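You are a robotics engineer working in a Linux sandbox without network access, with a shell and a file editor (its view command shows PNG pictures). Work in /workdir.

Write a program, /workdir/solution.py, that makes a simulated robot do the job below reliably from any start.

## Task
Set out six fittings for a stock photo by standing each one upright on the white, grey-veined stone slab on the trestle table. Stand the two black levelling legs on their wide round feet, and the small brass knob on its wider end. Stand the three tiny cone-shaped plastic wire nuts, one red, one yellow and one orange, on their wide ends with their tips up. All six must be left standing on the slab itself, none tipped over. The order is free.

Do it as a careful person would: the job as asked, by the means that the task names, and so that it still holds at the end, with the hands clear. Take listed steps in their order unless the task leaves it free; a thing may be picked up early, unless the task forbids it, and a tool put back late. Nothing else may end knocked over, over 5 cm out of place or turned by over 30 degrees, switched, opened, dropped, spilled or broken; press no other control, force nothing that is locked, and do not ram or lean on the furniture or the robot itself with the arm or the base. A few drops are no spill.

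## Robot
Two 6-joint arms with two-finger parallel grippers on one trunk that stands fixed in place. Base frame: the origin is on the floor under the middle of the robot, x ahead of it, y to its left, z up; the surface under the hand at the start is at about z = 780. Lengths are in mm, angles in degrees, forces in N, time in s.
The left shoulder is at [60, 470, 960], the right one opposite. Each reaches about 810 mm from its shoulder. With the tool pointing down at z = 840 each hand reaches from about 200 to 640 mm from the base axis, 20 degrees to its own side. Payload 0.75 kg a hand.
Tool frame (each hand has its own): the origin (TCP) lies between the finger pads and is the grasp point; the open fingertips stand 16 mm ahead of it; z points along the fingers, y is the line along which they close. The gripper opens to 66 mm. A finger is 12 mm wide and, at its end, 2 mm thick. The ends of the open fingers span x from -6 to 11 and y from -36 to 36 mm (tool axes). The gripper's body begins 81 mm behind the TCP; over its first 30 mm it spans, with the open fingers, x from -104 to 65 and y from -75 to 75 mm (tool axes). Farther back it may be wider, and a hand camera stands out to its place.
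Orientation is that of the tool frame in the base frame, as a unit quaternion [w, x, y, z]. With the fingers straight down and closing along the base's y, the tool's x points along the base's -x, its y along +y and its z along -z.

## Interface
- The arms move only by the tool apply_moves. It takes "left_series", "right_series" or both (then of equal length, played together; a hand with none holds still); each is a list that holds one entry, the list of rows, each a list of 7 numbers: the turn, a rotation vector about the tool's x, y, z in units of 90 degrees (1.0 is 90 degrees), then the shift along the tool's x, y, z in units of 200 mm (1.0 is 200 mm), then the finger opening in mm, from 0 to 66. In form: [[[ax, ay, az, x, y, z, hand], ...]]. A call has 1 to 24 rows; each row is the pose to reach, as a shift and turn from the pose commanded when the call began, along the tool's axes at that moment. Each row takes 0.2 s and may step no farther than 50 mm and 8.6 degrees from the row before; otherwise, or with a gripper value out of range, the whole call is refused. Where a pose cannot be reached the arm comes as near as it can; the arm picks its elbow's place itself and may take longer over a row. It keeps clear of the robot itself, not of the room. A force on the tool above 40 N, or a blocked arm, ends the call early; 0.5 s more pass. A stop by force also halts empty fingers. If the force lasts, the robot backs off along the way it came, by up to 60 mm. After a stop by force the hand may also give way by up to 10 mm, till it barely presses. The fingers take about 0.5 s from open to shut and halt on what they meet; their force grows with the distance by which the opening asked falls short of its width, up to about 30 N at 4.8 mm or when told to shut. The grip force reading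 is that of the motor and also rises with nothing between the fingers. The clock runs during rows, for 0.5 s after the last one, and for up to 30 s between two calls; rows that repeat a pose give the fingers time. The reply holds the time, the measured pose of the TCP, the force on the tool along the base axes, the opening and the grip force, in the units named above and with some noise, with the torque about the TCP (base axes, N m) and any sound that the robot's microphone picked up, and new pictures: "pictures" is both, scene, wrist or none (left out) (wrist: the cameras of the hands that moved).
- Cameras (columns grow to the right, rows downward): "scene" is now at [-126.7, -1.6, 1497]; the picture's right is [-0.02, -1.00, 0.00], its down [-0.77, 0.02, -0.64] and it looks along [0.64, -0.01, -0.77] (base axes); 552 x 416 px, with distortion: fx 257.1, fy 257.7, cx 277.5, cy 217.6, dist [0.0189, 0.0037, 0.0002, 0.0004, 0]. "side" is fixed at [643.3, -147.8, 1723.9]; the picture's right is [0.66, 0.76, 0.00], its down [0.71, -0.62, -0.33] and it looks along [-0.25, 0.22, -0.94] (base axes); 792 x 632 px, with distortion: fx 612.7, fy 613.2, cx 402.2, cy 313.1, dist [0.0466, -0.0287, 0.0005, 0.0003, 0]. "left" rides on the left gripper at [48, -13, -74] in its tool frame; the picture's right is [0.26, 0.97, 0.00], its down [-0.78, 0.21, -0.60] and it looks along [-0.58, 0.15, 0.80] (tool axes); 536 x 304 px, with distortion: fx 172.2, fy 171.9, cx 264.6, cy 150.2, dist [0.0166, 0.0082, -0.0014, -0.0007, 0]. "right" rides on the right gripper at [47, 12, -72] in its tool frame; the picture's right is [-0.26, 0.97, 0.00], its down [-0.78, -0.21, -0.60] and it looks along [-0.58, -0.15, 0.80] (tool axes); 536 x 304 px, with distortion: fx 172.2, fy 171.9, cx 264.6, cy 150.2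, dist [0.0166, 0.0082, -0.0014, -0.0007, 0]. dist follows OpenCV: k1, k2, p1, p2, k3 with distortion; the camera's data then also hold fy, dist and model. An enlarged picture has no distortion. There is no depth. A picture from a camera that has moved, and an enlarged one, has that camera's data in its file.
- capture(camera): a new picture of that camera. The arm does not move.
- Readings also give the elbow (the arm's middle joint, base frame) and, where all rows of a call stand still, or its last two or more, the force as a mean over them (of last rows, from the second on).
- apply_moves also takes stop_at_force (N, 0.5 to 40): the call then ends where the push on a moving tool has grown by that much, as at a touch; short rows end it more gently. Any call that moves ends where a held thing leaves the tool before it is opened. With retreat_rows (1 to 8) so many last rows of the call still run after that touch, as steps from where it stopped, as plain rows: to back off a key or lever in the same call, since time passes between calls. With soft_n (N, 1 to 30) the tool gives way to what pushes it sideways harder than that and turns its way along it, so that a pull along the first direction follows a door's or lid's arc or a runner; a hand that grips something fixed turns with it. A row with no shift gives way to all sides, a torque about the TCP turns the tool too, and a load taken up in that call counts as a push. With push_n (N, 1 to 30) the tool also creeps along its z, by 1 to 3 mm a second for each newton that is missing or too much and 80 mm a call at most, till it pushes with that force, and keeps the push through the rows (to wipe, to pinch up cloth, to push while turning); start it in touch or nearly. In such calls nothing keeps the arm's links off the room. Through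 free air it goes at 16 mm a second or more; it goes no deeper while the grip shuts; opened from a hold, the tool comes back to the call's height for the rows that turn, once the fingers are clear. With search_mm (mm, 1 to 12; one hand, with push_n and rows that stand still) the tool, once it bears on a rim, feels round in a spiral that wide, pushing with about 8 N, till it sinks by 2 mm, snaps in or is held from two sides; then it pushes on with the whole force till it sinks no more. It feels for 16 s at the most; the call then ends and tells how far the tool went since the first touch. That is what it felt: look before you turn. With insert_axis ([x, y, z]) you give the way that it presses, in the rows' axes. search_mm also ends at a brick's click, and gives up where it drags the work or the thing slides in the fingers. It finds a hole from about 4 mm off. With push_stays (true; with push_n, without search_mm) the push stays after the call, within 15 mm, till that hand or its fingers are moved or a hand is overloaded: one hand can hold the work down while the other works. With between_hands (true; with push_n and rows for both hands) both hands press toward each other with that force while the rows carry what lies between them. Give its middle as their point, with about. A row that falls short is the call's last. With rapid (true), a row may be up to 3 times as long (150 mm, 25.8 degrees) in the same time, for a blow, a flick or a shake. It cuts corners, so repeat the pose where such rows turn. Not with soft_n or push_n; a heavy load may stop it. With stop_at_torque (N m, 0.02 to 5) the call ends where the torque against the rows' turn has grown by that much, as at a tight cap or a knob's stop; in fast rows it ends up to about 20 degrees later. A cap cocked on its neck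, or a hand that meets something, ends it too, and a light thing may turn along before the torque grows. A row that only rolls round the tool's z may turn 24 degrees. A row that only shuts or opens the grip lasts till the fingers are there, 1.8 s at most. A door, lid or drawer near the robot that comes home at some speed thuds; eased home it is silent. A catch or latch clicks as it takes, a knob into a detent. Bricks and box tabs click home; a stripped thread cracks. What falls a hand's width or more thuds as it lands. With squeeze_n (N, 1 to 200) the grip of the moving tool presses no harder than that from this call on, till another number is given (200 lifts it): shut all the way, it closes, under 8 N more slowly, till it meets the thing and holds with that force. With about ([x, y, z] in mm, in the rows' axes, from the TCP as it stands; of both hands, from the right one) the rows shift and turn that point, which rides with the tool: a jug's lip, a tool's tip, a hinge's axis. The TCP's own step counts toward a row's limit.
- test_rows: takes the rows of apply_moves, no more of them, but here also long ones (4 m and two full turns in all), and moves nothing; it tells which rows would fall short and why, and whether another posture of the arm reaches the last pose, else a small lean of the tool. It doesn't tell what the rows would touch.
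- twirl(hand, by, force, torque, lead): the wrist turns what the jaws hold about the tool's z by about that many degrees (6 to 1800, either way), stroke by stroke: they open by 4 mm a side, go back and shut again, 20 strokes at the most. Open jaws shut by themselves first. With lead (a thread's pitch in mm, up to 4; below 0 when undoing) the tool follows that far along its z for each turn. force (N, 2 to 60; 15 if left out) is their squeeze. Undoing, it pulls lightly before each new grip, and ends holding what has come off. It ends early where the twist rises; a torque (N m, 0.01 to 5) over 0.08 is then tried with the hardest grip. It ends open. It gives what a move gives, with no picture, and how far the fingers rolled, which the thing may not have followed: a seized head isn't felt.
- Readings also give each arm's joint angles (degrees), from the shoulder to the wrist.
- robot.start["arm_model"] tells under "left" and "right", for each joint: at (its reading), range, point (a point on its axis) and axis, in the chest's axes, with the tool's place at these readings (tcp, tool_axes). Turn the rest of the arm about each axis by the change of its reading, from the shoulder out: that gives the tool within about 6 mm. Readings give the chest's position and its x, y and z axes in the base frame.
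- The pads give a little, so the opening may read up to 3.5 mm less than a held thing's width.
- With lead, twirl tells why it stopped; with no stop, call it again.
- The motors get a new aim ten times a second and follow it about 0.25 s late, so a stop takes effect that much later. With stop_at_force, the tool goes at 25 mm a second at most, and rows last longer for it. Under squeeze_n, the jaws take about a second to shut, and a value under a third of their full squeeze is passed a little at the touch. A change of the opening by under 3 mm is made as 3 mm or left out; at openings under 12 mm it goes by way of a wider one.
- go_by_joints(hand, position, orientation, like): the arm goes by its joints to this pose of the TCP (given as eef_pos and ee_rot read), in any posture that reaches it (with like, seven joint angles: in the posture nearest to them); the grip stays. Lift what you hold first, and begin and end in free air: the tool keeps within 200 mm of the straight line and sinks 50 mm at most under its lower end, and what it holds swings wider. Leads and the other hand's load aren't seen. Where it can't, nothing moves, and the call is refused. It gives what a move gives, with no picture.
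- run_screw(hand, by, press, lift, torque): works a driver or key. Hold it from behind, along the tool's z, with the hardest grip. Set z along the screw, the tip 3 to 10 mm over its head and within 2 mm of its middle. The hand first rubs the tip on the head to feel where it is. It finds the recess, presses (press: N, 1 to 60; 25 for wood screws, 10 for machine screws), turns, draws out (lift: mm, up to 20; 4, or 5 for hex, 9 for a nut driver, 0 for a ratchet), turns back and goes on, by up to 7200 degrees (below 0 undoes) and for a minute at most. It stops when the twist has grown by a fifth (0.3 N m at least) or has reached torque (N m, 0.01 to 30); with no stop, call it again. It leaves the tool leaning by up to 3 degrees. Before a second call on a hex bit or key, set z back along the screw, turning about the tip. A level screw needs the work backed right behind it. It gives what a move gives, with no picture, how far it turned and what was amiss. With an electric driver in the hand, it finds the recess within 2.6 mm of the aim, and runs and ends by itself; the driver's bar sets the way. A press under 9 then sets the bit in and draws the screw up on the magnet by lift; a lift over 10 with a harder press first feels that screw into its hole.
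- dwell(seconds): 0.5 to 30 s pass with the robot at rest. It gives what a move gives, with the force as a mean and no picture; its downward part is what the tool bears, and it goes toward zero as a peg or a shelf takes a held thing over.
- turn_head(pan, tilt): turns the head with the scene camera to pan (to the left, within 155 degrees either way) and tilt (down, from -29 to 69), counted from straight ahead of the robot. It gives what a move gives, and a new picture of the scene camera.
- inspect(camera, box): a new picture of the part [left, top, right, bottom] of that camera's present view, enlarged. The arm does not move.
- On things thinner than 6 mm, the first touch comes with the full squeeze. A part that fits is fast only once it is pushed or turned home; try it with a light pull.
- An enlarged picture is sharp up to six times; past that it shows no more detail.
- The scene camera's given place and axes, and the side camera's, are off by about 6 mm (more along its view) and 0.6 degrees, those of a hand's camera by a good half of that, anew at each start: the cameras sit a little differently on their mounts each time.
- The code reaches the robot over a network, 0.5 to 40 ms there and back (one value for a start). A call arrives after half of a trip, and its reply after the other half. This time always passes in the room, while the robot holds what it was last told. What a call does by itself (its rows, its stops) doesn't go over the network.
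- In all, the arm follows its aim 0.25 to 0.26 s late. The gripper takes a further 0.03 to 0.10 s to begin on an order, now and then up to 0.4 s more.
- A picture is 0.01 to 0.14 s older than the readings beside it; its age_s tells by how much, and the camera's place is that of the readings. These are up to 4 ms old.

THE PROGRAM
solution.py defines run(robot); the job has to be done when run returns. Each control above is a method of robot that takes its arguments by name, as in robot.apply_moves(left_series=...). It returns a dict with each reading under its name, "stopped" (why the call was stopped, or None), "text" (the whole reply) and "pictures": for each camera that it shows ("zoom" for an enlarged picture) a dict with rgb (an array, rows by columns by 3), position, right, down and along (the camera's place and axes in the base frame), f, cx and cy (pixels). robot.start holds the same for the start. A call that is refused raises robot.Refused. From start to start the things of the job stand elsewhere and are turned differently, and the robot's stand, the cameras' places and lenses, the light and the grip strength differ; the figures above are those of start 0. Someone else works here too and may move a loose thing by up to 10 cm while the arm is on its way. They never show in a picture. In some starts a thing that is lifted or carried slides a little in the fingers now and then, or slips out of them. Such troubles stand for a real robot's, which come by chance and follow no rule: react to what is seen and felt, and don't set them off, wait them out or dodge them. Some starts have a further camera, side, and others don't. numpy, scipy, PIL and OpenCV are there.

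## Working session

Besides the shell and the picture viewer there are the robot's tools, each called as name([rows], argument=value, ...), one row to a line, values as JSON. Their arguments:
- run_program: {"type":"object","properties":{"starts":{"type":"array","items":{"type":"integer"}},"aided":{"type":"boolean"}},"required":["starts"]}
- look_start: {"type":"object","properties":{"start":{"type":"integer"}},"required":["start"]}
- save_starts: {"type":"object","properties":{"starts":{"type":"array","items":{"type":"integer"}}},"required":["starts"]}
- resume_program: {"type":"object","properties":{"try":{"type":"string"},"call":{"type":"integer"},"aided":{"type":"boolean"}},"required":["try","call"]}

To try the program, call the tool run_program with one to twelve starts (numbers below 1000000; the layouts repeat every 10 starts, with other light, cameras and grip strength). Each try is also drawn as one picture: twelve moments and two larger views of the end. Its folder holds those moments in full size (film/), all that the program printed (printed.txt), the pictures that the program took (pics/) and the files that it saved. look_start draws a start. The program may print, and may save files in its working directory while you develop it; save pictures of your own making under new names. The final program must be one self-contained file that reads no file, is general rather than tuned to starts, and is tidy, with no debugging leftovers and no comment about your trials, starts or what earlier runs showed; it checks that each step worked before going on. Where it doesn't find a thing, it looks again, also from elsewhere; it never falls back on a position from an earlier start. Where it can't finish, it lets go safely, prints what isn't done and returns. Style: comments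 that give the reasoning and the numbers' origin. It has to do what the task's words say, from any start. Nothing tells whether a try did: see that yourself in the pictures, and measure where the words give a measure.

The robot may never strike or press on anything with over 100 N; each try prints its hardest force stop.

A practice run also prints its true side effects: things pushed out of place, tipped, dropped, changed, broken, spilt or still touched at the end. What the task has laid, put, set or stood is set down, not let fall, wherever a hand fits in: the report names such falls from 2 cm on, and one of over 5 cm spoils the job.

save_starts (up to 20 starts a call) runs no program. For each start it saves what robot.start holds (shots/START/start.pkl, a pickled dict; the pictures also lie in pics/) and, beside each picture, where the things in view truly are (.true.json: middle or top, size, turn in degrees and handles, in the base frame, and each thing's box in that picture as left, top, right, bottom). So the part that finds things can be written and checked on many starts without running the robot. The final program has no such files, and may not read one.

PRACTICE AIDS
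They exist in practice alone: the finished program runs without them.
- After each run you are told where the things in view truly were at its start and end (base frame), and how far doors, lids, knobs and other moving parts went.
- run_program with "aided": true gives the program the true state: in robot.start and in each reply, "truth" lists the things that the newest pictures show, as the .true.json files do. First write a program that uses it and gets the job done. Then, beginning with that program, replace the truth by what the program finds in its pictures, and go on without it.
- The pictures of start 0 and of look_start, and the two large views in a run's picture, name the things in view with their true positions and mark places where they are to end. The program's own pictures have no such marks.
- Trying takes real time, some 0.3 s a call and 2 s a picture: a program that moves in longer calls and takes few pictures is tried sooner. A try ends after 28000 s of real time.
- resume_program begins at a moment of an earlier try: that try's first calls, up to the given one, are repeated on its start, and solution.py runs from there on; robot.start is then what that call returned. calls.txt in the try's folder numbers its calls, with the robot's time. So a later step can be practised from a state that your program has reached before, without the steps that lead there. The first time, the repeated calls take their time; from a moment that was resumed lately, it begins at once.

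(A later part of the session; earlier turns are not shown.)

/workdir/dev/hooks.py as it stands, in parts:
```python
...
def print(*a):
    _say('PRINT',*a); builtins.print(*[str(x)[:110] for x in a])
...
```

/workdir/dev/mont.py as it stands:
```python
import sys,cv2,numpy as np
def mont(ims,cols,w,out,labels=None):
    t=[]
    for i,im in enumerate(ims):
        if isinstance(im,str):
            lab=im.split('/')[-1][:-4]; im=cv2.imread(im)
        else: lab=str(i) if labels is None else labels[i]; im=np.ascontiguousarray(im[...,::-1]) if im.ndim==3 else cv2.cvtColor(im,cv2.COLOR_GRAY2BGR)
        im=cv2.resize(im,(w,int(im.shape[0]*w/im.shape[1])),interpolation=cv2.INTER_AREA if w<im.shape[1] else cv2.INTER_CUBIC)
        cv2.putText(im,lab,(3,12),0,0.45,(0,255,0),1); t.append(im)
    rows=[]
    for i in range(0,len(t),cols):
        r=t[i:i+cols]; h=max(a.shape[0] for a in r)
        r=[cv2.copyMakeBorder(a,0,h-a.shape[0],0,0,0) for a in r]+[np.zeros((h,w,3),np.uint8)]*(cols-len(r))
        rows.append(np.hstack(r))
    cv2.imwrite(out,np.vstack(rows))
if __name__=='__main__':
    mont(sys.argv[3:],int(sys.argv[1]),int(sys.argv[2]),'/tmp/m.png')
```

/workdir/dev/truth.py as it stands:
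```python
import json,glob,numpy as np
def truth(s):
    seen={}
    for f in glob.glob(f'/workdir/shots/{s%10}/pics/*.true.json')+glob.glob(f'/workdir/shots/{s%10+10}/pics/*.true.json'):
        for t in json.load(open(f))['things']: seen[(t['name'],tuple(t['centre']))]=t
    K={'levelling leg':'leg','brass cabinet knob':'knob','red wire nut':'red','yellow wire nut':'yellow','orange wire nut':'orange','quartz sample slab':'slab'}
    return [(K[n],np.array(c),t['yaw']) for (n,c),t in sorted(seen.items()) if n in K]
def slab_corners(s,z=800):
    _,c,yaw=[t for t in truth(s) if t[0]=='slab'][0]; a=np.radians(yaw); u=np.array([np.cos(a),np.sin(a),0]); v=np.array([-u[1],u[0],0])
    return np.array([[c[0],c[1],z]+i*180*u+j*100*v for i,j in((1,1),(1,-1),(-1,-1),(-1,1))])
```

```bash
cd /workdir && cat src/d_arm.py src/e_plan.py
```

```text
# ---------------------------------------------------------------- the arms

# Links as robot.start["arm_model"] gives them: the upper arm (its elbow is set off by 11.2 degrees),
# the forearm up to the wrist's middle, and the hand from there to the TCP.
UPPER_ARM, ELBOW_OFFSET, FOREARM, HAND = 305.85, 11.227, 300.0, 199.7
# The joints' ranges, less room for the commands that lead them. The wrist is kept from straightening,
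# where small moves of the tool take large ones of the joints, and so is the elbow, where besides the
# joints' friction reads as a force on the tool large enough to stop the arm.
JOINT_LOW = np.array([-100, -80, 35, -120, 10, -165])
JOINT_HIGH = np.array([130, 66, 165, 120, 115, 165])
PARKED = np.array([-10.0, -15, 100, 0, 70, 0])    # raised, and out of the head camera's view of the table
# The readings are off by up to 15 mm and 7 degrees. A fixed offset in each joint (degrees) and a shift of
# the whole arm against the survey (mm) account for that to within 1 mm; these are their usual sizes.
OFFSET_SPREAD = np.array([1, 0.5, 0.7, 3, 2.5, 3, 8, 8, 3])
OPEN = 66.0
PINCH = np.array([3.3, 0, 13])    # the middle of the fingertips' faces, which meet a thing first


def fingers(opening, length=40):
    """The ends of the two fingers in the tool's frame: wedges, as measured in the hand cameras."""
    tip = np.array([(8.35, 0.06, 16), (8.35, 1.65, 16), (-1.32, -0.15, 15.4), (-1.32, 1.44, 15.4)])
    flare = np.array([(0.19, 0.11, -1), (0.19, 0.47, -1), (-0.38, 0.11, -1), (-0.38, 0.47, -1)])
    wedge = np.r_[tip, tip + length * flare] + [0, opening / 2, 0]
    return Solid([wedge, wedge * [1, -1, 1]])


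def lead(joints):
    """How far a command has to lead each joint (degrees): to bear gravity, and to overcome friction.

    Fitted to commanded and measured angles over the workspace; it is the same for both arms.
    """
    upper, fore, hand = np.sin(np.radians(np.cumsum(joints[[1, 2, 4]]) + [ELBOW_OFFSET, 0, 0]))
    gravity = [-0.03, -1.365 * upper - 0.396 * fore - 0.451 * hand, -0.673 * fore + 0.642 * hand, 0, -0.45 * hand, 0.1]
    return np.array(gravity), np.array([0.15, 0.585 + 0.908 * upper, 0.42, 0.22, 0.38, 0.25])


class Arm:
    """One arm with its hand camera. Poses are true ones, in the survey's frame, unless called readings."""

    def __init__(self, robot, side):
        self.robot, self.side = robot, side
        self.sign = -1 if side == "left" else 1
        self.shoulder = np.array([60.0, -470 * self.sign, 960])
        self.camera = Camera(robot, side)
        self.reply, self.opening = robot.start, OPEN
        self.command = self.reading    # what the next rows count from
        self.camera_in_tool = np.linalg.inv(self.reading) @ camera_pose(robot.start["pictures"][side])
        self.offsets, self.sightings = np.zeros(9), []
        self.finger_fit, self.wood = 0.0, None

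    @property
    def reading(self):
        w, x, y, z = self.reply[self.side + "_ee_rot"]
        return pose_of(self.reply[self.side + "_eef_pos"], Rotation.from_quat([x, y, z, w]).as_matrix())

    @property
    def pose(self):
        return self.pose_at(self.joints, self.offsets)

    @property
    def joints(self):
        return self.joints_for(self.reading)

    @property
    def width(self):
        return self.reply[self.side + "_gripper_width"]

    @property
    def holding(self):
        """The fingers are told to shut, and something keeps them apart."""
        return self.opening == 0 and self.width > 3

    def reading_at(self, joints):
        waist, upper, elbow, roll, pitch, twist = np.moveaxis(joints, -1, 0)
        waist = turn(2, self.sign * waist)
        upper, fore = waist @ turn(1, upper + ELBOW_OFFSET), waist @ turn(1, upper + elbow)
        axes = fore @ turn(2, self.sign * roll) @ turn(1, pitch) @ turn(2, self.sign * twist)
        return pose_of(self.shoulder + UPPER_ARM * upper[..., 2] + FOREARM * fore[..., 2] + HAND * axes[..., 2], axes)

    def joints_for(self, reading):
        """Joint angles with the elbow up; beyond its reach the arm is stretched toward the reading."""
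        axes = reading[..., :3, :3]
        wrist = reading[..., :3, 3] - HAND * axes[..., 2] - self.shoulder
        span = np.linalg.norm(wrist, axis=-1)

        def angle(cosine):
            return np.degrees(np.arccos(np.clip(cosine, -1, 1)))

        waist, slope = heading_of(wrist), angle(wrist[..., 2] / span)
        upper = slope - angle((span ** 2 + UPPER_ARM ** 2 - FOREARM ** 2) / (2 * UPPER_ARM * span)) - ELBOW_OFFSET
        fore = slope + angle((span ** 2 + FOREARM ** 2 - UPPER_ARM ** 2) / (2 * FOREARM * span))
        rest = turn(1, -fore) @ turn(2, -waist) @ axes
        return np.stack([self.sign * waist, upper, fore - upper, self.sign * heading_of(rest[..., :, 2]),
                         angle(rest[..., 2, 2]), self.sign * heading_of(rest[..., 2, :] * [-1, 1, 1])], -1)

    def pose_at(self, joints, offsets):
        return shifted(self.reading_at(joints + offsets[:6]), offsets[6:])

    def joints_at(self, pose):
        return self.joints_for(shifted(pose, -self.offsets[6:])) - self.offsets[:6]

    def slack(self, pose):
        """Degrees left to the nearest joint bound; below 0 the pose is out of reach."""
        joints = self.joints_at(pose)
        return np.minimum(joints - JOINT_LOW, JOINT_HIGH - joints).min(-1)

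    def accept(self, reply, command):
        self.reply, self.command = reply, command
        if reply["stopped"]:
            self.command = self.reading    # the robot has given up its command for the measured pose
            raise Setback(reply["stopped"])

    def swing(self, joints):
        """A long move high over the table, by the joints."""
        gravity, friction = lead(joints)
        joints = joints + gravity + friction * np.clip(joints - self.joints, -1, 1)
        command = self.reading_at(joints)
        orientation = np.roll(Rotation.from_matrix(command[:3, :3]).as_quat(), 1)
        self.accept(self.robot.go_by_joints(hand=self.side, position=command[:3, 3].tolist(),
                                            orientation=orientation.tolist(), like=np.insert(joints, 2, 0).tolist()), command)

    def send(self, commands, **options):
        steps = np.linalg.inv(self.command) @ commands
        spins = Rotation.from_matrix(steps[:, :3, :3]).as_rotvec() / (np.pi / 2)
        rows = np.c_[spins, steps[:, :3, 3] / 200, np.full(len(steps), self.opening)]
        self.accept(self.robot.apply_moves(**{self.side + "_series": [rows.tolist()]}, **options), commands[-1])

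    def play(self, path):
        """Command these joint angles one after the other, a row for each (more if a row is too long)."""
        commands = [self.command]
        for joints in path:
            commands.extend(between(commands[-1], self.reading_at(joints), 48, 8.3))
        for first in range(1, len(commands), 24):
            self.send(np.array(commands[first:first + 24]))

    def glide(self, *goals, step=12):
        """Follow straight lines through the goals, step mm a row, to within a millimetre or two.

        Each joint's command leads it by its friction; the last row takes that lead away again, so
        that the arm rests without creeping.
        """
        poses = [self.pose]
        for goal in goals:
            poses.extend(between(poses[-1], goal, step, 4))
        path = self.joints_at(np.array(poses))
        low, high = np.minimum(JOINT_LOW - 8, path[0] - 1), np.maximum(JOINT_HIGH + 3, path[0] + 1)
        if (path < low).any() or (path > high).any():
            raise Setback(f"the {self.side} arm cannot follow that way")
        commands = []
        for before, joints in zip(path, path[1:]):
            gravity, friction = lead(joints)
            commands.append(joints + gravity + friction * np.clip((joints - before) / 0.05, -1, 1))
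        self.play(commands + [commands[-1], path[-1] + gravity])

    def touch_down(self, most):
        """Sink till something bears the hand up, most mm at the most, and tell whether that happened.

        The force readings drown a light touch in friction, but the joints are soft (0.46 N a mm): the
        shoulder alone is lowered, and when the tool has fallen 5 mm behind it presses with about 2 N.
        """
        joints, start = self.joints, self.pose[2, 3]
        gravity, friction = lead(joints)
        lever = np.linalg.norm((self.pose[:3, 3] - self.shoulder)[:2])
        behind = 0.0
        for asked in np.arange(2, most + 8, 2):
            self.play([joints + gravity + np.eye(6)[1] * (friction[1] + np.degrees(asked / lever))])
            behind = asked - (start - self.pose[2, 3])
            if behind > 5:
                break
        self.play([self.joints + gravity])
        return behind > 5

    def set_fingers(self, opening, rows=2, **options):
        self.opening = float(opening)
        self.send(np.array([self.command] * rows), **options)

    def look(self, point, width):
        """A hand camera picture of a point, about width mm high at its distance."""
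        local = carried(np.linalg.inv(self.pose @ self.camera_in_tool @ self.camera.mount), point[None])[0]
        view = self.camera.zoom(local, self.camera.size[1] * local[2] / (self.camera.focal * width))
        view.pose = self.pose @ np.linalg.inv(self.reading) @ view.pose
        # Beyond 70 mm the fingers are out of the picture; 1 mm is added round them for blur.
        view.hidden = grown(fingers(self.width, 70).mask(view, self.pose), view.scale(self.pose[:3, 3]))
        return view

    def find_camera(self):
        """The camera sits up to 12 mm off its given place; the fingertips in its picture tell where."""
        view = self.look(carried(self.pose, 3 * UP[None])[0], 56)
        view.hidden[:] = False
        seen, share = fit_outline(view, -view.rgb[..., 0], fingers(self.width), self.pose, self.pose[:3, 3],
                                  [6, 6, 6, 0.01, 0.01, 0.01], [40, 30, 20, 12, 8, 5, 4])
        if share > self.finger_fit:
            self.finger_fit = share
            self.camera.mount = self.camera.mount @ pose_of((self.pose - seen)[:3, 3] @ view.pose[:3, :3])

    def learn(self, seen, surveyed, noise):
        """Fit the offsets anew, now that the hand camera has seen points whose places the survey gives."""
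        for point, place in zip(carried(np.linalg.inv(self.pose), seen), surveyed):
            # A picture gives a point's direction to 0.3 degrees, but its distance only to 4 per cent.
            ray = point - self.camera_in_tool[:3, 3]
            across, along = 1 / (noise + np.linalg.norm(ray) * np.array([0.005, 0.04]))
            weight = across * np.eye(3) + (along - across) * np.outer(ray, ray) / (ray @ ray)
            self.sightings.append((self.joints, point, place, weight))
        joints, points, places, weights = (np.array(column) for column in zip(*self.sightings))

        def misses(offsets):
            expected = carried(np.linalg.inv(self.pose_at(joints, offsets)), places[:, None])[:, 0]
            return np.r_[(weights @ (expected - points)[..., None]).ravel(), offsets / OFFSET_SPREAD]

        self.offsets = least_squares(misses, self.offsets, loss="soft_l1", f_scale=2).x

    def align(self, slab, aside):
        """Look at the slab, from so many degrees aside of the straight way, and learn how the readings are off."""
        toward = turn(2, heading_of(slab[:3, 3] - self.shoulder) + aside)[:, 0]
        # From 210 mm above it and 260 mm short of its middle, all of it shows above the fingertips.
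        pose = pose_of(slab[:3, 3] + 210 * UP - 260 * toward, pointing(heading_of(toward), 33))
        while self.joints_at(pose)[2] < 55:
            pose = shifted(pose, -10 * turn(2, heading_of(pose[:3, 3] - self.shoulder))[:, 0])
        self.swing(self.joints_at(pose))
        self.find_camera()
        view = self.look(slab[:3, 3], 2000)
        wood = wood_colour(view, WORK_AREA[abs(inside_by(slab, WORK_AREA) + 70) < 40])
        seen, share = fit_slab(view, Colours(view, wood), slab, [20, 20, 20, 4, 4, 4])
        if share < 0.75 or np.linalg.norm((slab @ np.linalg.inv(seen) @ self.pose - self.pose)[:3, 3]) > 60:
            raise Setback(f"the {self.side} hand camera does not find the slab")
        # A side of the slab that lies in shadow looks like wood, which puts the corners some mm off.
        corners = box(*np.outer(SLAB_HALF, [-1, 1]), (0,))
        self.learn(carried(seen, corners), carried(slab, corners), 3)
        self.wood = wood


# ---------------------------------------------------------------- planning

CARRY_Z = SLAB_Z + 17    # a carried thing's underside: just clear of the slab, so that it cannot fall far
HIGH_Z = 945             # the TCP's height for long moves: the hand clears a leg that stands on the slab
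LEANS = (8, 16, 24, 31, 38, 45)    # the farther the hand leans outward, the farther it reaches


def hand_balls(arm, opening):
    """(x, y, z, radius) of balls that enclose the hand, in the tool's frame; the fingertips come first."""
    finger = [(3, 2, 10, 7), (1, 6, -3, 11), (0, 11, -20, 15), (0, 17, -42, 19), (0, 18, -66, 22)]
    return np.array(
        [(x, side * (y + opening / 2), z, radius) for x, y, z, radius in finger for side in (1, -1)]
        + [(50, 13 * arm.sign, -78, 16), (47, 13 * arm.sign, -100, 19)]      # the camera on its stalk
        + [(0, y, -99, 28) for y in (-55, -28, 0, 28, 55)]                   # the fingers' rail
        + [(-48, 0, -108, 28), (-82, 0, -106, 28)]                           # the bracket opposite the camera
        + [(0, 0, z, 46) for z in (-135, -175, -215)], float)


def placed_balls(pose, balls):
    return np.c_[carried(pose, balls[:, :3]), balls[:, 3]]


def backed(pose, distance):
    """The tool drawn back along its fingers."""
    return shifted(pose, -pose[..., :3, 2] * np.asarray(distance)[..., None])


def hovering(pose):
    return backed(pose, (HIGH_Z - pose[..., 2, 3]) / -pose[..., 2, 2])


def way_in(poses):
    """Poses along the straight way between each pose and the height for long moves (a new last axis)."""
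    poses = poses[..., None, :, :]
    return shifted(poses, (hovering(poses) - poses)[..., :3, 3] * np.array([0, 0.12, 0.25, 0.45, 0.7, 1])[:, None])


def opening_for(kind):
    return kind.grip_width + 24


def grasp_pose(thing, axes):
    """The tool's pose, with these axes, that has the thing between the fingertips."""
    return pose_of(thing.grip_point - axes @ PINCH, axes)


def depth_in(corners, points):
    """How far points lie inside a polygon, seen from above."""
    return np.array([cv2.pointPolygonTest(corners, (x, y), True) for x, y in points[:, :2]])


def resting_on(spots, axes, kind, hold):
    """Tool poses with these axes at which the thing, held as hold, has just come down on the spots."""
    lowest = (axes[..., 2, :] @ carried(hold, kind.solid.points).T).min(-1)
    middle = axes @ carried(hold, kind.height / 2 * UP[None])[0]
    return pose_of(spots - middle * [1, 1, 0] - lowest[..., None] * UP, axes)


@dataclass
class Scene:
    slab: np.ndarray
    things: list
    clutter: np.ndarray    # balls round whatever else lies on the table
    bare: np.ndarray       # spots on the table with nothing near them
    table: np.ndarray      # the corners of an area that surely has the table under it
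    eye: np.ndarray        # where the head camera is
    failed: tuple = ()     # grasps that have come to nothing

    def ground(self, point):
        return SLAB_Z if inside_by(self.slab, point) > 0 else TABLE_Z

    def is_done(self, thing):
        """It stands with all of its wide end on the slab's top."""
        return thing.upright and inside_by(self.slab, thing.pose[:3, 3]) > thing.kind.radius + 2

    def missing(self):
        return [name for name, (_, count, _) in WANTED.items() if sum(thing.name == name for thing in self.things) < count]

    def in_line(self, thing, other):
        """The head camera shows both at one place."""
        ray = thing.middle - self.eye
        return np.linalg.norm(np.cross(other.middle - thing.middle, ray)) < 10 * np.linalg.norm(ray)

    def without(self, thing):
        return replace(self, things=[other for other in self.things if other is not thing])

    def joined(self, things):
        """The scene with those of these things added that it still lacks and has room for."""
        scene = self
        for thing in things:
            if thing.name in scene.missing() and not any(scene.in_line(thing, other) for other in scene.things):
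                scene = replace(scene, things=scene.things + [thing])
        return scene

    def after(self, move):
        return replace(self, things=self.without(move.thing).things + [move.result])

    def obstacles(self, thing):
        return np.concatenate([placed_balls(other.pose, other.kind.balls) for other in self.things if other is not thing]
                              + [self.clutter, [(0, 0, 0, 0)]])

    def room(self, poses, balls, thing, low=0, on_slab=False):
        """The least gap between the balls, carried at each pose, and everything but the thing.

        The first low balls may come down to the surface on which the thing rests. Heights are known
        better than places, so 7 mm less is enough over the table and the slab.
        """
        centres, radii = carried(poses, balls[:, :3]), balls[:, 3]
        flat, obstacles = centres.reshape(-1, 3), self.obstacles(thing)
        near = ((obstacles[:, :3] > flat.min(0) - 110) & (obstacles[:, :3] < flat.max(0) + 110)).all(1)
        gaps = (cdist(flat, obstacles[near, :3]) - obstacles[near, 3]).min(1, initial=999).reshape(centres.shape[:-1])
        to_slab = np.hypot(np.minimum(inside_by(self.slab, centres), 0), np.maximum(centres[..., 2] - SLAB_Z, 0)) + 7
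        to_table = centres[..., 2] - TABLE_Z + 7
        to_table[..., :low] = 999
        if on_slab:
            to_slab[..., :low] = 999
        return (np.minimum(gaps, np.minimum(to_slab, to_table)) - radii).min(-1)

    def spacing(self, spots, thing):
        """The gap between the thing, put on each spot, and the others as the head camera sees them."""
        def shadow(kind, places):
            away = (places - self.eye) * [1, 1, 0] * kind.height / (self.eye[2] - SLAB_Z - kind.height)
            return places[..., None, :2] + away[..., None, :2] * np.linspace(0, 1, 5)[:, None]

        def radii(kind):
            return np.r_[kind.radius, np.full(4, min(kind.radius, 14))]

        gaps = np.full(len(spots), 999.0)
        for other in self.things:
            if other is not thing:
                apart = np.linalg.norm(shadow(thing.kind, spots)[:, :, None] - shadow(other.kind, other.middle), axis=-1)
                gaps = np.minimum(gaps, (apart - radii(thing.kind)[:, None] - radii(other.kind)).min((1, 2)))
        return gaps

    def slab_spots(self, kind):
        """Spots about 15 mm apart on which the thing stays at least 11 mm inside the slab's edges."""
        along, across = (np.linspace(-half, half, int(half / 7.5) + 1) for half in SLAB_HALF - kind.radius - 11)
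        return carried(self.slab, box(along, across, (0,)))


@dataclass
class Move:
    thing: Thing
    arm: Arm
    grasp: np.ndarray    # the tool's pose as it takes the thing,
    way: list            # those through which it carries it,
    place: np.ndarray    # and that at which it lets go
    spot: np.ndarray
    ground: float        # the height from which it is taken
    cost: float

    @property
    def result(self):
        return Thing(self.thing.name, self.place @ np.linalg.inv(self.grasp) @ self.thing.pose)


def strain(arm, poses):
    """A cost for postures near the arm's bounds, above all a stretched elbow; infinite out of reach."""
    joints = arm.joints_at(poses)
    slack = np.minimum(joints - JOINT_LOW, JOINT_HIGH - joints).min(-1)
    cost = 2.5 * ramp(joints[..., 2], 55, 35) + ramp(slack, 12, 0) + (joints[..., 3] / 70) ** 2
    return np.where(slack >= 0, cost, np.inf)


def grasps(scene, arm, thing, lean, margin):
    """The tool poses with this lean at which the arm can take the thing, with their costs, best first."""
    headings = heading_of(thing.middle - arm.shoulder) + np.arange(-90, 91, 10)
    poses = grasp_pose(thing, pointing(headings, lean))
    costs = strain(arm, way_in(poses)).max(-1)
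    if thing.kind is NUT:
        # A wing within 52 degrees of the closing line meets a finger first, and the nut twists in the grip.
        costs += 3 * ramp(abs(wrapped(headings + 90 - heading_of(thing.pose[:3, 0]), 180)), 65, 45)
    for failed in scene.failed:
        if np.linalg.norm(failed[:3, 3] - thing.grip_point) < 30:
            costs += 2 * ramp(np.linalg.norm(poses[:, :3, :3] - failed[:3, :3], axis=(1, 2)), 0.7, 0)
    poses, costs = poses[np.isfinite(costs)], costs[np.isfinite(costs)]
    if len(poses):
        room = scene.room(way_in(poses), hand_balls(arm, opening_for(thing.kind)), thing, 4,
                          scene.ground(thing.middle) == SLAB_Z).min(-1)
        poses, costs = poses[room > margin], (costs + 2 * ramp(room, 25, 5))[room > margin]
    return [(costs[k], poses[k]) for k in np.argsort(costs)]


def carrying_way(scene, arm, thing, grasp, place, spot, margin):
    """Poses that lift the thing, carry it clear of everything and end over its place; or None."""
    hold = np.linalg.inv(grasp) @ thing.pose
    balls = np.r_[placed_balls(hold, thing.kind.balls), hand_balls(arm, thing.kind.grip_width)]
    low = len(thing.kind.balls) + 4
    start = shifted(grasp, (CARRY_Z - scene.ground(thing.middle)) * UP)
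    end = shifted(place, (CARRY_Z - spot[2]) * UP)
    span = (end - start)[:3, 3]
    aside = np.cross(UP, span) / (np.linalg.norm(span) + 1e-6)
    halves = between(start, end, np.linalg.norm(span) / 3.99 + 1e-6, 999)
    detours = [[shifted(halves[k], aside * offset)] for offset in (40, -40, 80, -80, 130, -130) for k in (1, 0, 2)]
    for detour in [[]] + detours:
        if detour and depth_in(scene.table, (detour[0] @ hold)[None, :3, 3]) < -20:
            continue
        way = [start] + detour + [end]
        poses = np.concatenate([between(a, b, 12, 6) for a, b in zip([grasp] + way, way + [place])])
        if arm.slack(poses).min() > -1 and scene.room(poses, balls, thing, low, True).min() > margin:
            return way
    return None


def best_move(scene, arms, thing, spots, liking, margin):
    """The cheapest way to put the thing on one of the spots, or None. liking only steers the choice."""
    kind, gaps = thing.kind, scene.spacing(spots, thing)
    spot_costs = (1.5 * ramp(gaps, 45, 15) + 2 * ramp(abs(inside_by(scene.slab, spots)) - kind.radius, 30, 10)
                  + np.linalg.norm(spots - thing.middle, axis=1) / 400)
    spots, spot_costs, liking = spots[gaps > margin], spot_costs[gaps > margin], liking[gaps > margin]
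    options = []
    for arm in arms:
        for lean in LEANS:
            picks = grasps(scene, arm, thing, lean, margin)
            if not picks or not len(spots):
                continue
            hold = np.linalg.inv(picks[0][1]) @ thing.pose
            headings = heading_of(spots - arm.shoulder) + np.array([0, -20, 20, -45, 45])[:, None]
            places = resting_on(spots, pointing(headings, lean), kind, hold)
            costs = picks[0][0] + strain(arm, places) + spot_costs + 1.5 * (lean / 45) ** 2
            options += [(costs[h, s] + liking[s], costs[h, s], arm, picks, places[h, s], spots[s])
                        for h, s in zip(*np.nonzero(np.isfinite(costs)))]
    options.sort(key=lambda option: option[0])
    tries = 0
    for _, cost, arm, picks, place, spot in options[:1500]:
        balls = hand_balls(arm, opening_for(kind))
        if scene.room(way_in(place), balls, thing, 4, spot[2] == SLAB_Z).min() < margin or arm.slack(way_in(place)).min() < 0:
            continue
        pick_cost, grasp = picks[tries // 2 % len(picks)]
        way = carrying_way(scene, arm, thing, grasp, place, spot, margin)
        if way is not None:
            return Move(thing, arm, grasp, way, place, spot, scene.ground(thing.middle),
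                        cost + pick_cost - picks[0][0] + 0.5 * (len(way) - 2))
        tries += 1
        if tries > 12:
            break
    return None


def trial_plan(scene, arms, wishes, margin):
    """Move the things one by one in the wished order, each near its wished spot; put off what is blocked."""
    moves, wishes = [], list(wishes)
    while True:
        for wish in wishes:
            thing, aim, pull = wish
            spots = scene.slab_spots(thing.kind)
            move = best_move(scene, arms, thing, spots, pull * np.linalg.norm(spots - aim, axis=1), margin)
            if move is not None:
                moves.append(move)
                scene = scene.after(move)
                wishes = [other for other in wishes if other is not wish]
                break
        else:
            return moves


def plan(scene, arms, earlier, random, margin):
    """The best of several trial plans. What is placed first must not bar the way for the rest."""
    todo = [thing for thing in scene.things if not scene.is_done(thing)]
    # The first trial follows the earlier plan, as far as that is still good for the things as they are now.
    kept = [(thing, move.spot, 0.05) for move in earlier for thing in todo
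            if thing.name == move.thing.name and np.linalg.norm(thing.middle - move.thing.middle) < 20]
    plans = []
    for trial in range(20):
        wishes = kept if trial == 0 else []
        # Legs are in the way of everything else, so they mostly go first.
        rest = sorted((thing for thing in todo if all(thing is not wish[0] for wish in wishes)),
                      key=lambda thing: random.random() - 0.6 * (thing.kind is LEG))
        wishes = wishes + [(thing, random.choice(scene.slab_spots(thing.kind)), random.uniform(0, 0.015)) for thing in rest]
        plans.append(trial_plan(scene, arms, wishes, margin))
        if sum(len(moves) == len(todo) for moves in plans) >= (4 if len(kept) == len(todo) else 12):
            break
    return min(plans, key=lambda moves: sum(move.cost - 100 for move in moves))
```

```bash
cd /workdir && cat src/f_job.py dev/hooks.py dev/build.sh dev/around.sh dev/showlog.py dev/t_learn.py dev/t_plan.py dev/lib.py
```

```text
# ---------------------------------------------------------------- the survey

class Head:
    def __init__(self, robot):
        self.robot, self.camera = robot, Camera(robot, "scene")
        self.pose, self.wood, self.levelled = None, None, False
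        self.supports = []    # places known to have the table under them

    def turn(self, pan, tilt):
        self.pose = camera_pose(self.robot.turn_head(pan=pan, tilt=tilt)["pictures"]["scene"])

    def survey(self):
        # At a focal length of 1000 px a millimetre takes about a pixel, which shows a wire nut's shape.
        view = self.camera.mosaic(self.pose, WORK_AREA, 1000)
        self.wood = wood_colour(view, WORK_AREA)
        colours = Colours(view, self.wood)
        spread = [15, 15, 0.1, 0.01, 0.01, 3] if self.levelled else [15, 15, 15, 0.6, 0.6, 3]
        seen, share = fit_slab(view, colours, search_slab(view, colours), spread)
        if share < 0.7:
            raise Setback("the slab does not show")
        slab = pose_of(np.r_[seen[:2, 3], SLAB_Z], turn(2, heading_of(seen[:3, 0])))
        if not self.levelled:
            # The slab is level and of a known size, which takes most of the error out of the camera's pose.
            true = slab @ np.linalg.inv(seen) @ view.pose
            self.camera.mount, view.pose, self.levelled = np.linalg.inv(view.pose) @ true, true, True
        things = sight(view, self.wood, WANTED, slab, WORK_AREA.mean(0), 750)
        return Scene(slab, things, *self.rest_of_table(view, colours, slab, things), view.pose[:3, 3])

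    def rest_of_table(self, view, colours, slab, things):
        """Balls round the dark tools on the table, the bare spots, and the area known to be table."""
        self.supports += [thing.middle for thing in things] + list(carried(slab, SLAB.points))
        table = cv2.convexHull(np.array(self.supports, np.float32)[:, :2].copy())
        known = np.any([SLAB.mask(view, slab)] + [thing.kind.solid.mask(view, thing.pose) for thing in things], axis=0)
        known = view.sample(grown(known, 5).astype(np.float32), WORK_AREA) > 0
        wood = view.sample(colours.wood, WORK_AREA) > 0.5
        dark = view.sample(cv2.erode(view.rgb[..., 0], np.ones((3, 3))), WORK_AREA, 255) < 0.45 * self.wood[0]
        depth = depth_in(table, WORK_AREA)
        clutter = WORK_AREA[dark & ~known & (depth > -150) & (WORK_AREA[:, 0] > table[:, 0, 0].min() - 15)]
        taken = WORK_AREA[~wood & ~known]
        bare = (depth > 0) & (inside_by(slab, WORK_AREA) < -50) & (cdist(WORK_AREA, taken).min(1, initial=999) > 50)
        # Nothing that lies on this table is over 60 mm high near the fittings.
        return np.c_[clutter + 38 * UP, np.full(len(clutter), 22)], WORK_AREA[bare], table


# ---------------------------------------------------------------- moving one thing

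def close_view(arm, thing):
    return arm.look(thing.middle, 1.1 * thing.kind.height + 50)


def find_again(arm, scene, thing):
    """The thing as the hand camera sees it, near where it should be."""
    seen = sight(close_view(arm, thing), arm.wood, WANTED, scene.slab, thing.middle, thing.kind.height / 2 + 30)
    seen = min(seen, key=lambda other: np.linalg.norm(other.middle - thing.middle), default=None)
    if seen is None or np.linalg.norm(seen.middle - thing.middle) > 22:
        raise Setback(f"the {thing.name} is not where it was")
    return replace(seen, close=True)


def follow(arm, thing):
    """The thing's pose brought up to date from nearer by."""
    seen = refine(close_view(arm, thing), arm.wood, thing, [4, 4, 3, 1, 1, 10])
    if seen.score < 0.5:
        raise Setback(f"the {thing.name} is no longer before the fingers")
    return seen


def take(arm, thing, axes):
    """Go in along the fingers, correcting the aim by the hand camera, and grip. Gives the thing as last seen."""
    for distance in (50, 16, 0, 0, 0):
        arm.glide(backed(grasp_pose(thing, axes), distance), step=12 if distance > 20 else 5)
        thing = follow(arm, thing)
        miss = np.linalg.norm((grasp_pose(thing, axes) - arm.pose)[:3, 3])
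        if distance == 0 and miss < 1.6:
            break
    if miss > 3.5:
        raise Setback(f"the fingers do not get round the {thing.name}")
    arm.set_fingers(0, rows=6, squeeze_n=15)
    if not arm.holding:
        raise Setback(f"the fingers missed the {thing.name}")
    return thing


def check_hold(arm, name, hold):
    """The held thing's pose in the tool's frame, as it is now."""
    thing = Thing(name, arm.pose @ hold)
    if not arm.holding:
        raise Setback(f"the {name} has slipped out of the fingers")
    view = close_view(arm, thing)
    for _ in range(2):
        thing = refine(view, arm.wood, thing, [4, 4, 4, 8, 8, 25])
    return np.linalg.inv(arm.pose) @ thing.pose


def set_down(arm, name, hold, spot, axes):
    """Lower the thing onto the spot and let go once that bears it. Gives the thing as it should now rest."""
    kind = WANTED[name][0]
    arm.glide(shifted(resting_on(spot, axes, kind, hold), 9 * UP), step=4)
    borne = arm.touch_down(22)
    thing = Thing(name, arm.pose @ check_hold(arm, name, hold))
    if not borne or abs(carried(thing.pose, kind.solid.points)[:, 2].min() - spot[2]) > 9:
        raise Setback(f"the {name} does not come to rest where it should")
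    # The fingers first only ease off, so that the thing settles between them.
    arm.set_fingers(arm.width + 5)
    arm.set_fingers(opening_for(kind))
    arm.glide(backed(arm.pose, 40), step=5)
    arm.glide(hovering(arm.pose))
    return thing


def transfer(move, thing):
    """Take the thing to the move's spot; if that fails with the thing still in hand, put it back."""
    arm, name = move.arm, thing.name
    thing = take(arm, thing, move.grasp[:3, :3])
    hold, origin = np.linalg.inv(arm.pose) @ thing.pose, np.r_[thing.middle[:2], move.ground]
    passed = [shifted(arm.pose, (move.way[0] - move.grasp)[:3, 3])]
    try:
        arm.glide(passed[0], step=6)
        for pose in move.way[1:]:
            hold = check_hold(arm, name, hold)
            arm.glide(pose)
            passed.append(pose)
        hold = check_hold(arm, name, hold)
        return set_down(arm, name, hold, move.spot, move.place[:3, :3])
    except Setback:
        if arm.holding:
            arm.glide(*passed[::-1])
            set_down(arm, name, check_hold(arm, name, hold), origin, move.grasp[:3, :3])
        raise


def withdraw(arm):
    """Put down whatever is still in the hand, draw back along the fingers and park."""
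    if arm.holding:
        arm.touch_down(60)
        arm.set_fingers(min(arm.width + 24, OPEN))
    if arm.pose[2, 3] < HIGH_Z - 10:
        arm.glide(hovering(arm.pose))
    if abs(arm.joints - PARKED).max() > 5:
        arm.swing(PARKED)


# ---------------------------------------------------------------- the job

class Job:
    def __init__(self, robot):
        self.head, self.arms = Head(robot), [Arm(robot, "left"), Arm(robot, "right")]
        self.scene, self.moves = None, []
        self.random = np.random.default_rng(1)

    def survey(self):
        """Survey the table. What a hand camera has seen stays valid while the head sees something there."""
        for arm in self.arms:
            withdraw(arm)
        seen = self.head.survey()
        earlier = self.scene or seen
        kept = [thing for thing in earlier.things if thing.close and any(seen.in_line(thing, other) for other in seen.things)]
        unseen = [replace(thing, close=False) for thing in earlier.things]
        self.scene = replace(seen, things=kept, failed=earlier.failed).joined(seen.things + unseen)

    def look_again(self, arm, thing):
        self.scene = self.scene.without(thing)
        seen = find_again(arm, self.scene, thing)
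        self.scene = self.scene.joined([seen])
        return seen

    def carry_out(self, move, margin):
        arm, thing = move.arm, move.thing
        self.scene = replace(self.scene, failed=self.scene.failed + (move.grasp,))
        arm.swing(arm.joints_at(hovering(move.grasp)))
        arm.set_fingers(opening_for(thing.kind))
        thing = self.look_again(arm, thing)
        # Only the hand camera shows how a nut's wings stand, so the grasp is chosen anew.
        scene = replace(self.scene, failed=self.scene.failed[:-1])
        better = best_move(scene, [arm], thing, move.spot[None], np.zeros(1), margin - 3)
        if better is None:
            raise Setback(f"the {thing.name} is not as the head camera showed it")
        if np.linalg.norm(better.grasp[:3, :3] - move.grasp[:3, :3]) > 0.05:
            arm.swing(arm.joints_at(hovering(better.grasp)))
            thing = self.look_again(arm, thing)
        self.scene = self.scene.without(thing)
        self.look_again(arm, transfer(better, thing))
        self.scene = replace(self.scene, failed=scene.failed)

    def step(self):
        """Do the next thing that is to be done; False when there is none."""
        self.survey()
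        for arm in self.arms:
            if arm.wood is None:
                arm.align(self.scene.slab)
                return True
        for margin in (12, 8, 4):
            self.moves = plan(self.scene, self.arms, self.moves, self.random, margin)
            if self.moves:
                self.carry_out(self.moves.pop(0), margin)
                return True
        return False


def run(robot):
    job = Job(robot)
    for arm in job.arms:
        arm.find_camera()
    job.head.turn(0, 48)
    for _ in range(18):
        try:
            if not job.step():
                break
        except Setback as setback:
            print(setback)
    for arm in job.arms:
        withdraw(arm)


# ======== development hooks (not part of the final program) ========
import pickle, sys, traceback, builtins
_LOG=[]; _TXT=[]; _S={'t':0,'n':0,'truth':None}
def _say(*a):
    _TXT.append('[%d|%.0fs] '%(_S['n'],_S['t'])+' '.join(str(x) for x in a))
def print(*a):
    _say('PRINT',*a); builtins.print(*[str(x)[:110] for x in a])
def _r(x,n=1): return np.round(np.asarray(x,float),n).tolist()
def _pack(v): return (np.clip(v.rgb,0,255).astype(np.uint8),v.pose.copy(),v.focal,v.centre,v.hidden.copy())
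def _tilt(p): return round(float(np.degrees(np.arccos(np.clip(p[2,2],-1,1)))),1)
def _true(name,near):
    T=[t for t in _S['truth'] or [] if name.split()[0] in t['name'].split()[:1] and 'size' in t and name.split()[-1] in t['name']]
    if not T: return ''
    t=min(T,key=lambda t:np.linalg.norm(np.array(t['centre'])-near)); return 'TRUE %s yaw %s tilt %s z %s'%(t['centre'],t['yaw'],t.get('tilt'),t.get('foot_top_z'))
class _Robot:
    def __init__(s,r): s._r=r; s.start=r.start; s.Refused=r.Refused
    def __getattr__(s,k):
        f=getattr(s._r,k)
        def g(**kw):
            rep=f(**kw); _S['n']+=1; _S['t']=rep.get('t',_S['t'])
            if 'truth' in rep and k=='inspect': _S['truth']=rep['truth']
            if k!='inspect': _LOG.append(dict(k='call',n=_S['n'],f=k,kw=kw,rep={a:b for a,b in rep.items() if a not in('pictures','truth')}))
            if rep.get('stopped'): _say('STOPPED',rep['stopped'])
            for l in rep.get('text','').split('\n'):
                if 'sound' in l or 'hear' in l: _say('SOUND',l[:200])
            return rep
        return g
def _wrap(owner,name,after):
    f=owner[name] if isinstance(owner,dict) else getattr(owner,name)
    def g(*a,**k):
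        r=f(*a,**k); after(r,*a,**k); return r
    if isinstance(owner,dict): owner[name]=g
    else: setattr(owner,name,g)
_G=globals()
def _look(v,arm,*a): _S['view']=v; _LOG.append(dict(k='look',n=_S['n'],side=arm.side,view=_pack(v),pose=arm.pose,width=arm.width,wood=arm.wood,truth=_S['truth'],fits=[])); _S['last']=_LOG[-1]
_wrap(Arm,'look',_look)
def _mos(v,*a): _S['view']=v; _LOG.append(dict(k='mosaic',n=_S['n'],fits=[])); _S['last']=_LOG[-1]
_wrap(Camera,'mosaic',_mos)
def _fit(tag,t): _S['last']['fits'].append((tag,t.name,t.pose,t.score))
def _surv(sc,head,*a):
    _S['last'].update(view=_pack(_S['view']),wood=head.wood,slab=sc.slab,clutter=sc.clutter,bare=sc.bare)
    for t in sc.things: _fit('survey',t)
    _say('SURVEY slab',_r(sc.slab[:2,3],0),' '.join('%s%s%s(%d,%d)%.2f'%(t.name[:3],'' if t.upright else '-LYING','*' if sc.is_done(t) else '',*t.middle[:2],t.score) for t in sc.things))
_wrap(Head,'survey',_surv)
_wrap(Arm,'align',lambda r,a,s:_say('ALIGN',a.side,_r(a.shift),_r(np.degrees(Rotation.from_matrix(a.tilt).as_rotvec())),'mount',_r(a.camera.mount[:3,3]),round(a.finger_fit,2)))
def _fa(t,arm,scene,old): _fit('again',t); _say('  again',_r(t.middle-old.middle),'%.2f'%t.score,'tilt',_tilt(t.pose),_true(t.name,t.middle))
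_wrap(_G,'find_again',_fa)
def _fo(t,arm,old):
    _fit('follow',t); h=np.linalg.inv(arm.pose)
    _say('  follow',_r(t.middle-old.middle),'%.2f'%t.score,'miss',_r(carried(h,t.grip_point[None])[0]-PINCH),'z %.1f'%t.pose[2,3],'wing %d'%wrapped(heading_of(t.pose[:3,0])-heading_of(arm.pose[:3,1]),180))
_wrap(_G,'follow',_fo)
def _ch(h,arm,name,old):
    t=Thing(name,arm.pose@h); sc=refine(_S['view'],arm.wood,t,[.01]*6).score; t.score=sc; _fit('hold',t); g=np.array([[0,0,t.kind.grip_height]])
    _say('  hold w %.1f'%arm.width,'%.2f'%sc,'grip',_r(carried(h,g)[0]-PINCH),'tilt',_tilt(t.pose),'low %.1f'%carried(t.pose,t.kind.solid.points)[:,2].min(),'F',arm.reply[arm.side+'_contact_force'],_true(name,t.middle))
_wrap(_G,'check_hold',_ch)
_wrap(Arm,'touch_down',lambda r,a,*x,**k:_say('  touch',r,'z %.1f'%a.pose[2,3]))
_wrap(Arm,'set_fingers',lambda r,a,o,*x,**k:_say('  fingers %.0f -> %.1f'%(o,a.width),a.reply[a.side+'_gripper_force']))
_co=transfer
def transfer(move,*a):
    _say('MOVE',move.thing.name,move.arm.side,'lean %.0f/%.0f'%(180-_tilt(move.grasp),180-_tilt(move.place)),'from',_r(move.thing.middle[:2],0),'to',_r(move.spot,0),'q',_r(move.arm.joints_at(move.grasp),0),_r(move.arm.joints_at(move.place),0),'way',len(move.way))
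    return _co(move,*a)
_run=run
def run(robot):
    try: _run(_Robot(robot))
    finally:
        open('log.txt','w').write('\n'.join(_TXT)+'\n'); pickle.dump(_LOG,open('log.pkl','wb'))
cd /workdir; cat src/*.py dev/hooks.py > solution.py; python3 -c "import solution"
# sh dev/around.sh RUN [before] : the log lines before each printed setback
for d in runs/$1*; do echo "== $d"; grep -B${2:-3} -E "PRINT|STOPPED|SOUND" $d/log.txt | cut -c1-${3:-190}; done
"""python3 dev/showlog.py RUN n1 n2 ... : draws the views logged at those call numbers"""
from lib import *
run=sys.argv[1]; L=pickle.load(open(glob.glob(f'/workdir/runs/{run}*/log.pkl')[0],'rb'))
ims=[]
for n in map(int,sys.argv[2:]):
    e=min([e for e in L if e['k'] in('look','mosaic') and 'view' in e],key=lambda e:abs(e['n']-n))
    v=View(*e['view']); im=np.clip(v.rgb,0,255).astype(np.uint8).copy()
    for tag,name,pose,score in e['fits']: draw(v,WANTED[name][0].solid,pose,im)
    if 'slab' in e: draw(v,SLAB,e['slab'],im,(255,0,255))
    cv2.putText(im,str(e['n']),(4,16),0,0.6,(255,0,0),2)
    f=f'/tmp/s{len(ims)}.png'; cv2.imwrite(f,im[...,::-1]); ims.append(f)
import subprocess,os
cols=int(os.environ.get('C',min(len(ims),3))); subprocess.run(['python3','/workdir/dev/mont.py',str(cols),os.environ.get('W',str(1500//cols))]+ims)
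from lib import *
class R: start=pickle.load(open('/workdir/shots/0/start.pkl','rb'))
N={'brass knob':'brass cabinet knob'}
E={}
for s in range(10):
    arms={h:Arm(R,h) for h in ('left','right')}
    L=pickle.load(open(f'/workdir/runs/009_start{s}/log.pkl','rb')); looks={'left':0,'right':0}
    slab=[e for e in L if e['k']=='mosaic'][0]['slab']; _,c,yaw=[t for t in truth(s) if t[0]=='slab'][0]; off=np.r_[c[:2]-slab[:2,3],0]; prev=None; pend=None
    for e in L:
        if e['k']=='call': rep=e['rep']
        if e['k']=='mosaic': survey=[Thing(n,p) for _,n,p,_ in e['fits']]; prev=None
        if e['k']!='look': continue
        a=arms[e['side']]; looks[a.side]+=1
        if looks[a.side]<3: continue
        a.reply=rep; fix=a.pose@np.linalg.inv(e['pose'])
        if looks[a.side]==3:
            v=View(*e['view']); v.pose=fix@v.pose; wood=wood_colour(v,WORK_AREA[abs(inside_by(slab,WORK_AREA)+70)<40]); seen,sh=fit_slab(v,Colours(v,wood),slab,[20,20,20,4,4,4])
            K=box(*np.outer(SLAB_HALF,[-1,1]),(0,)); a.learn(carried(seen,K),carried(slab,K),3); continue
        for tag,name,pose,score in e['fits']:
            t=Thing(name,fix@pose); T=[x for x in e['truth'] if x['name']==N.get(name,name)]
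            if not T or score<0.6: continue
            err=min((np.array(x['centre'])-off-t.middle for x in T),key=np.linalg.norm); d=np.linalg.norm(t.middle-a.pose[:3,3])
            u=t.middle-(a.pose@a.camera_in_tool)[:3,3]; u/=np.linalg.norm(u)
            if tag!='hold': err=err-u*(err@u)
            lm=min((x for x in survey if x.name==name),key=lambda x:np.linalg.norm(x.middle-t.middle),default=None)
            key=tag if tag!='again' else 'hover' if pose[2,3]<791 and prev in(None,'hover','hover2') else 'after'
            if key=='hover' and prev in('hover','hover2'): key='hover2'
            if key=='follow': key='f50' if prev in('hover','hover2') else 'f16' if prev=='f50' else 'f0'
            if key=='hold': key='lift' if prev=='f0' else 'place' if abs(pose[2,3]-800)<6 else 'carry'
            E.setdefault(key,[]).append(np.r_[np.linalg.norm(err),abs(err[2])])
            if key in('hover','hover2','f50') or (key=='f0' and prev=='f16'):
                if lm is not None and np.linalg.norm(lm.middle-t.middle)<35: a.learn(t.middle[None],lm.middle[None],1.5)
            prev=key
    print(s,*[a.offsets.round(1) for a in arms.values()])
for k,v in E.items(): print(k,len(v),np.percentile(v,[50,90,100],axis=0).T.round(1).tolist())
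from lib import *
from truth import slab_corners
class R: start=pickle.load(open('shots/0/start.pkl','rb'))
arms=[Arm(R,h) for h in ('left','right')]
N={'leg':'levelling leg','knob':'brass knob','red':'red wire nut','orange':'orange wire nut','yellow':'yellow wire nut'}
def scene_of(s):
    T=truth(s); _,c,yaw=[t for t in T if t[0]=='slab'][0]
    return Scene(pose_of(np.r_[c[:2],800],turn(2,yaw%180)),[Thing(N[k],pose_of(np.r_[c[:2],780],turn(2,y))) for k,c,y in T if k!='slab'],np.zeros((0,4)),np.zeros((0,3)),cv2.convexHull(np.array([c[:2] for _,c,_ in T]+list(slab_corners(s)[:,:2]),np.float32)),np.array([-127,0,1497.]))
def show(sc,P):
    print('   ',' '.join('%s:%s l%d e%d c%.1f%s'%(m.thing.name.split()[0][:3],m.arm.side[0],round(np.degrees(np.arccos(-m.place[2,2]))),min(m.arm.joints_at(m.place)[2],m.arm.joints_at(m.grasp)[2]),m.cost,'*'*(len(m.way)-2)) for m in P))
def pic(sc,P):
    im=np.full((330,520,3),255,np.uint8); f=lambda p:(int(280-p[1]/2),int(420-p[0]/2))
    cv2.polylines(im,[np.array([f(p) for p in carried(sc.slab,np.array([(180,100,0),(180,-100,0),(-180,-100,0),(-180,100,0.)]))])],True,(0,0,0))
    for t in sc.things: cv2.circle(im,f(t.middle),int(t.kind.radius/2),(150,150,150),-1)
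    for i,m in enumerate(P):
        col=(255,0,0) if m.arm.side=='left' else (0,0,255)
        cv2.circle(im,f(m.spot),int(m.thing.kind.radius/2),col,-1); cv2.polylines(im,[np.array([f(w[:3,3]) for w in m.way])],False,col); cv2.putText(im,str(i),f(m.thing.middle),0,0.4,(0,120,0))
    return im
if __name__=='__main__':
    ims=[]
    for s in range(10):
        sc=scene_of(s); t0=time.time(); P=plan(sc,arms,[],np.random.default_rng(s),12); print(s,len(P),'%.1fs'%(time.time()-t0),end=''); show(sc,P); ims.append(pic(sc,P))
    mont(ims,3,430,'/tmp/m.png')
import sys,glob,pickle,time,numpy as np,cv2
sys.path.insert(0,'/workdir/dev')
from mont import mont
from truth import truth
np.set_printoptions(precision=2,suppress=True,linewidth=200)
import types
S=types.ModuleType('S'); sys.modules['S']=S
exec(compile(''.join(open(f).read() for f in sorted(glob.glob('/workdir/src/*.py'))),'/tmp/all.py','exec'),S.__dict__)
open('/tmp/all.py','w').write(''.join(open(f).read() for f in sorted(glob.glob('/workdir/src/*.py'))))
globals().update({k:v for k,v in S.__dict__.items() if not k.startswith('__')})
def draw(view,solid,pose,im=None,col=(0,255,255)):
    im=np.clip(view.rgb,0,255).astype(np.uint8) if im is None else im
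    for p in view.project(carried(pose,solid.outline(view,pose)[0])): cv2.circle(im,tuple(int(round(c)) for c in p),0,col,-1)
    return im
```

```bash
cd /workdir && grep -h ALIGN runs/009*/log.txt | cut -c1-140; python3 - <<'E'
import sys; sys.path.insert(0,'dev')
from lib import *
for s in range(10):
    print(s,' '.join('%s(%d,%d)'%(k[:3],*c[:2]) for k,c,y in truth(s)), round([y for k,c,y in truth(s) if k=='slab'][0]))
E
tail -n 2 runs/009_start0/log.txt | cut -c1-200; tail -n 3 runs/009_start0/calls.txt
```

```text
[16|13s] ALIGN left [0.3, -1.6, -2.3] [0.2, 0.9, -0.3] mount [0.3, 3.1, 3.2] 1.0
[28|23s] ALIGN right [2.2, -3.7, -2.8] [-2.6, -0.6, 1.6] mount [-1.0, 2.1, -11.6] 1.0
[16|14s] ALIGN left [-2.6, -2.2, -0.2] [-1.5, 1.8, 1.3] mount [-1.1, 0.4, -6.0] 0.97
[28|24s] ALIGN right [2.3, -5.5, -2.6] [1.8, 2.4, -0.5] mount [-0.5, -2.2, 2.4] 1.0
[16|13s] ALIGN left [8.8, 6.6, -1.8] [3.4, -1.4, -1.6] mount [1.4, -4.5, -11.4] 0.92
[28|23s] ALIGN right [10.8, 9.7, -4.0] [0.2, 1.1, -0.7] mount [4.2, -7.3, -7.4] 1.0
[16|12s] ALIGN left [-5.4, -8.2, -3.1] [1.5, 0.3, 0.6] mount [-3.0, -3.2, 2.0] 0.99
[28|21s] ALIGN right [-8.0, -3.2, -2.5] [1.3, -1.1, -0.4] mount [1.6, -2.1, 5.6] 0.94
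[16|12s] ALIGN left [-7.9, -2.0, -1.5] [-1.6, 0.6, 0.9] mount [-1.9, 2.0, -5.1] 0.92
[28|23s] ALIGN right [-8.9, -0.9, -3.3] [-3.4, -2.2, 4.5] mount [3.2, 0.3, 4.0] 1.0
[16|12s] ALIGN left [3.7, -7.3, -2.2] [1.4, 1.8, 1.7] mount [1.4, -2.3, 5.4] 1.0
[28|22s] ALIGN right [4.6, -5.6, -1.0] [2.7, 1.5, -0.8] mount [1.5, -5.3, 3.1] 0.99
[16|12s] ALIGN left [-7.8, -12.7, 5.9] [1.5, -4.5, -2.4] mount [1.3, 4.0, -6.9] 0.84
[28|22s] ALIGN right [1.6, -10.6, -0.6] [3.9, 3.9, -1.2] mount [-0.5, -0.9, -3.6] 1.0
[16|13s] ALIGN left [3.0, -0.4, -2.9] [1.1, -0.8, -0.4] mount [2.5, 0.5, -1.1] 0.99
[28|22s] ALIGN right [3.3, 4.7, 0.2] [-0.0, -1.6, 1.6] mount [2.4, -1.2, 2.8] 1.0
[16|13s] ALIGN left [3.3, -2.0, 1.0] [1.2, -2.2, -1.9] mount [-0.7, -0.4, -1.2] 0.92
[28|23s] ALIGN right [3.9, 0.6, -5.1] [-1.5, 0.3, 2.1] mount [4.4, -1.7, -1.0] 0.97
[16|13s] ALIGN left [4.1, -8.2, 2.7] [-5.9, 1.9, 4.5] mount [-0.9, 2.3, 6.0] 1.0
[28|23s] ALIGN right [-2.6, -1.2, 6.0] [4.2, -1.4, -1.5] mount [6.8, -2.2, 4.4] 0.99
0 kno(525,-192) leg(432,266) leg(638,380) ora(427,-58) sla(613,82) red(463,133) yel(435,20) -83
1 kno(436,-55) leg(341,26) leg(369,323) ora(384,-179) sla(577,62) red(418,73) yel(340,-115) 89
2 kno(457,-225) leg(359,257) leg(422,356) ora(335,-53) sla(640,60) red(513,195) yel(555,-193) 90
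3 kno(563,-219) leg(419,275) leg(434,77) ora(324,-103) sla(663,97) red(325,38) yel(438,-120) 92
4 kno(589,-171) leg(419,132) leg(504,330) ora(409,-17) sla(659,84) red(488,143) yel(386,-124) -93
5 kno(505,-103) leg(349,380) leg(493,318) ora(311,62) sla(640,182) red(369,233) yel(356,26) 90
6 kno(645,-202) leg(421,347) leg(438,57) ora(504,-12) sla(640,64) red(470,-62) yel(393,-181) 90
7 kno(554,-188) leg(372,230) leg(438,455) ora(324,71) sla(588,97) red(422,120) yel(449,-143) 85
8 kno(536,-375) leg(366,64) leg(476,187) ora(345,-185) sla(661,-86) red(469,-261) yel(490,-359) 84
9 kno(404,-115) leg(336,485) leg(410,333) ora(356,-90) sla(573,150) red(325,176) yel(438,-20) 90
[264|281s]   again [-0.5, 1.4, 1.4] 0.93 tilt 0.4 TRUE [553.0, 173.0, 812.0] yaw 149.0 tilt 0 z [800.0, 824.0]
[273|283s] SURVEY slab [611.0, 77.0] lev*(582,102)0.95 lev*(638,204)0.94 red*(529,211)0.92 bra*(578,-48)0.85 yel*(550,168)0.85 ora*(547,20)0.63
271 283.2 s inspect
272 283.2 s inspect
273 283.2 s inspect
```

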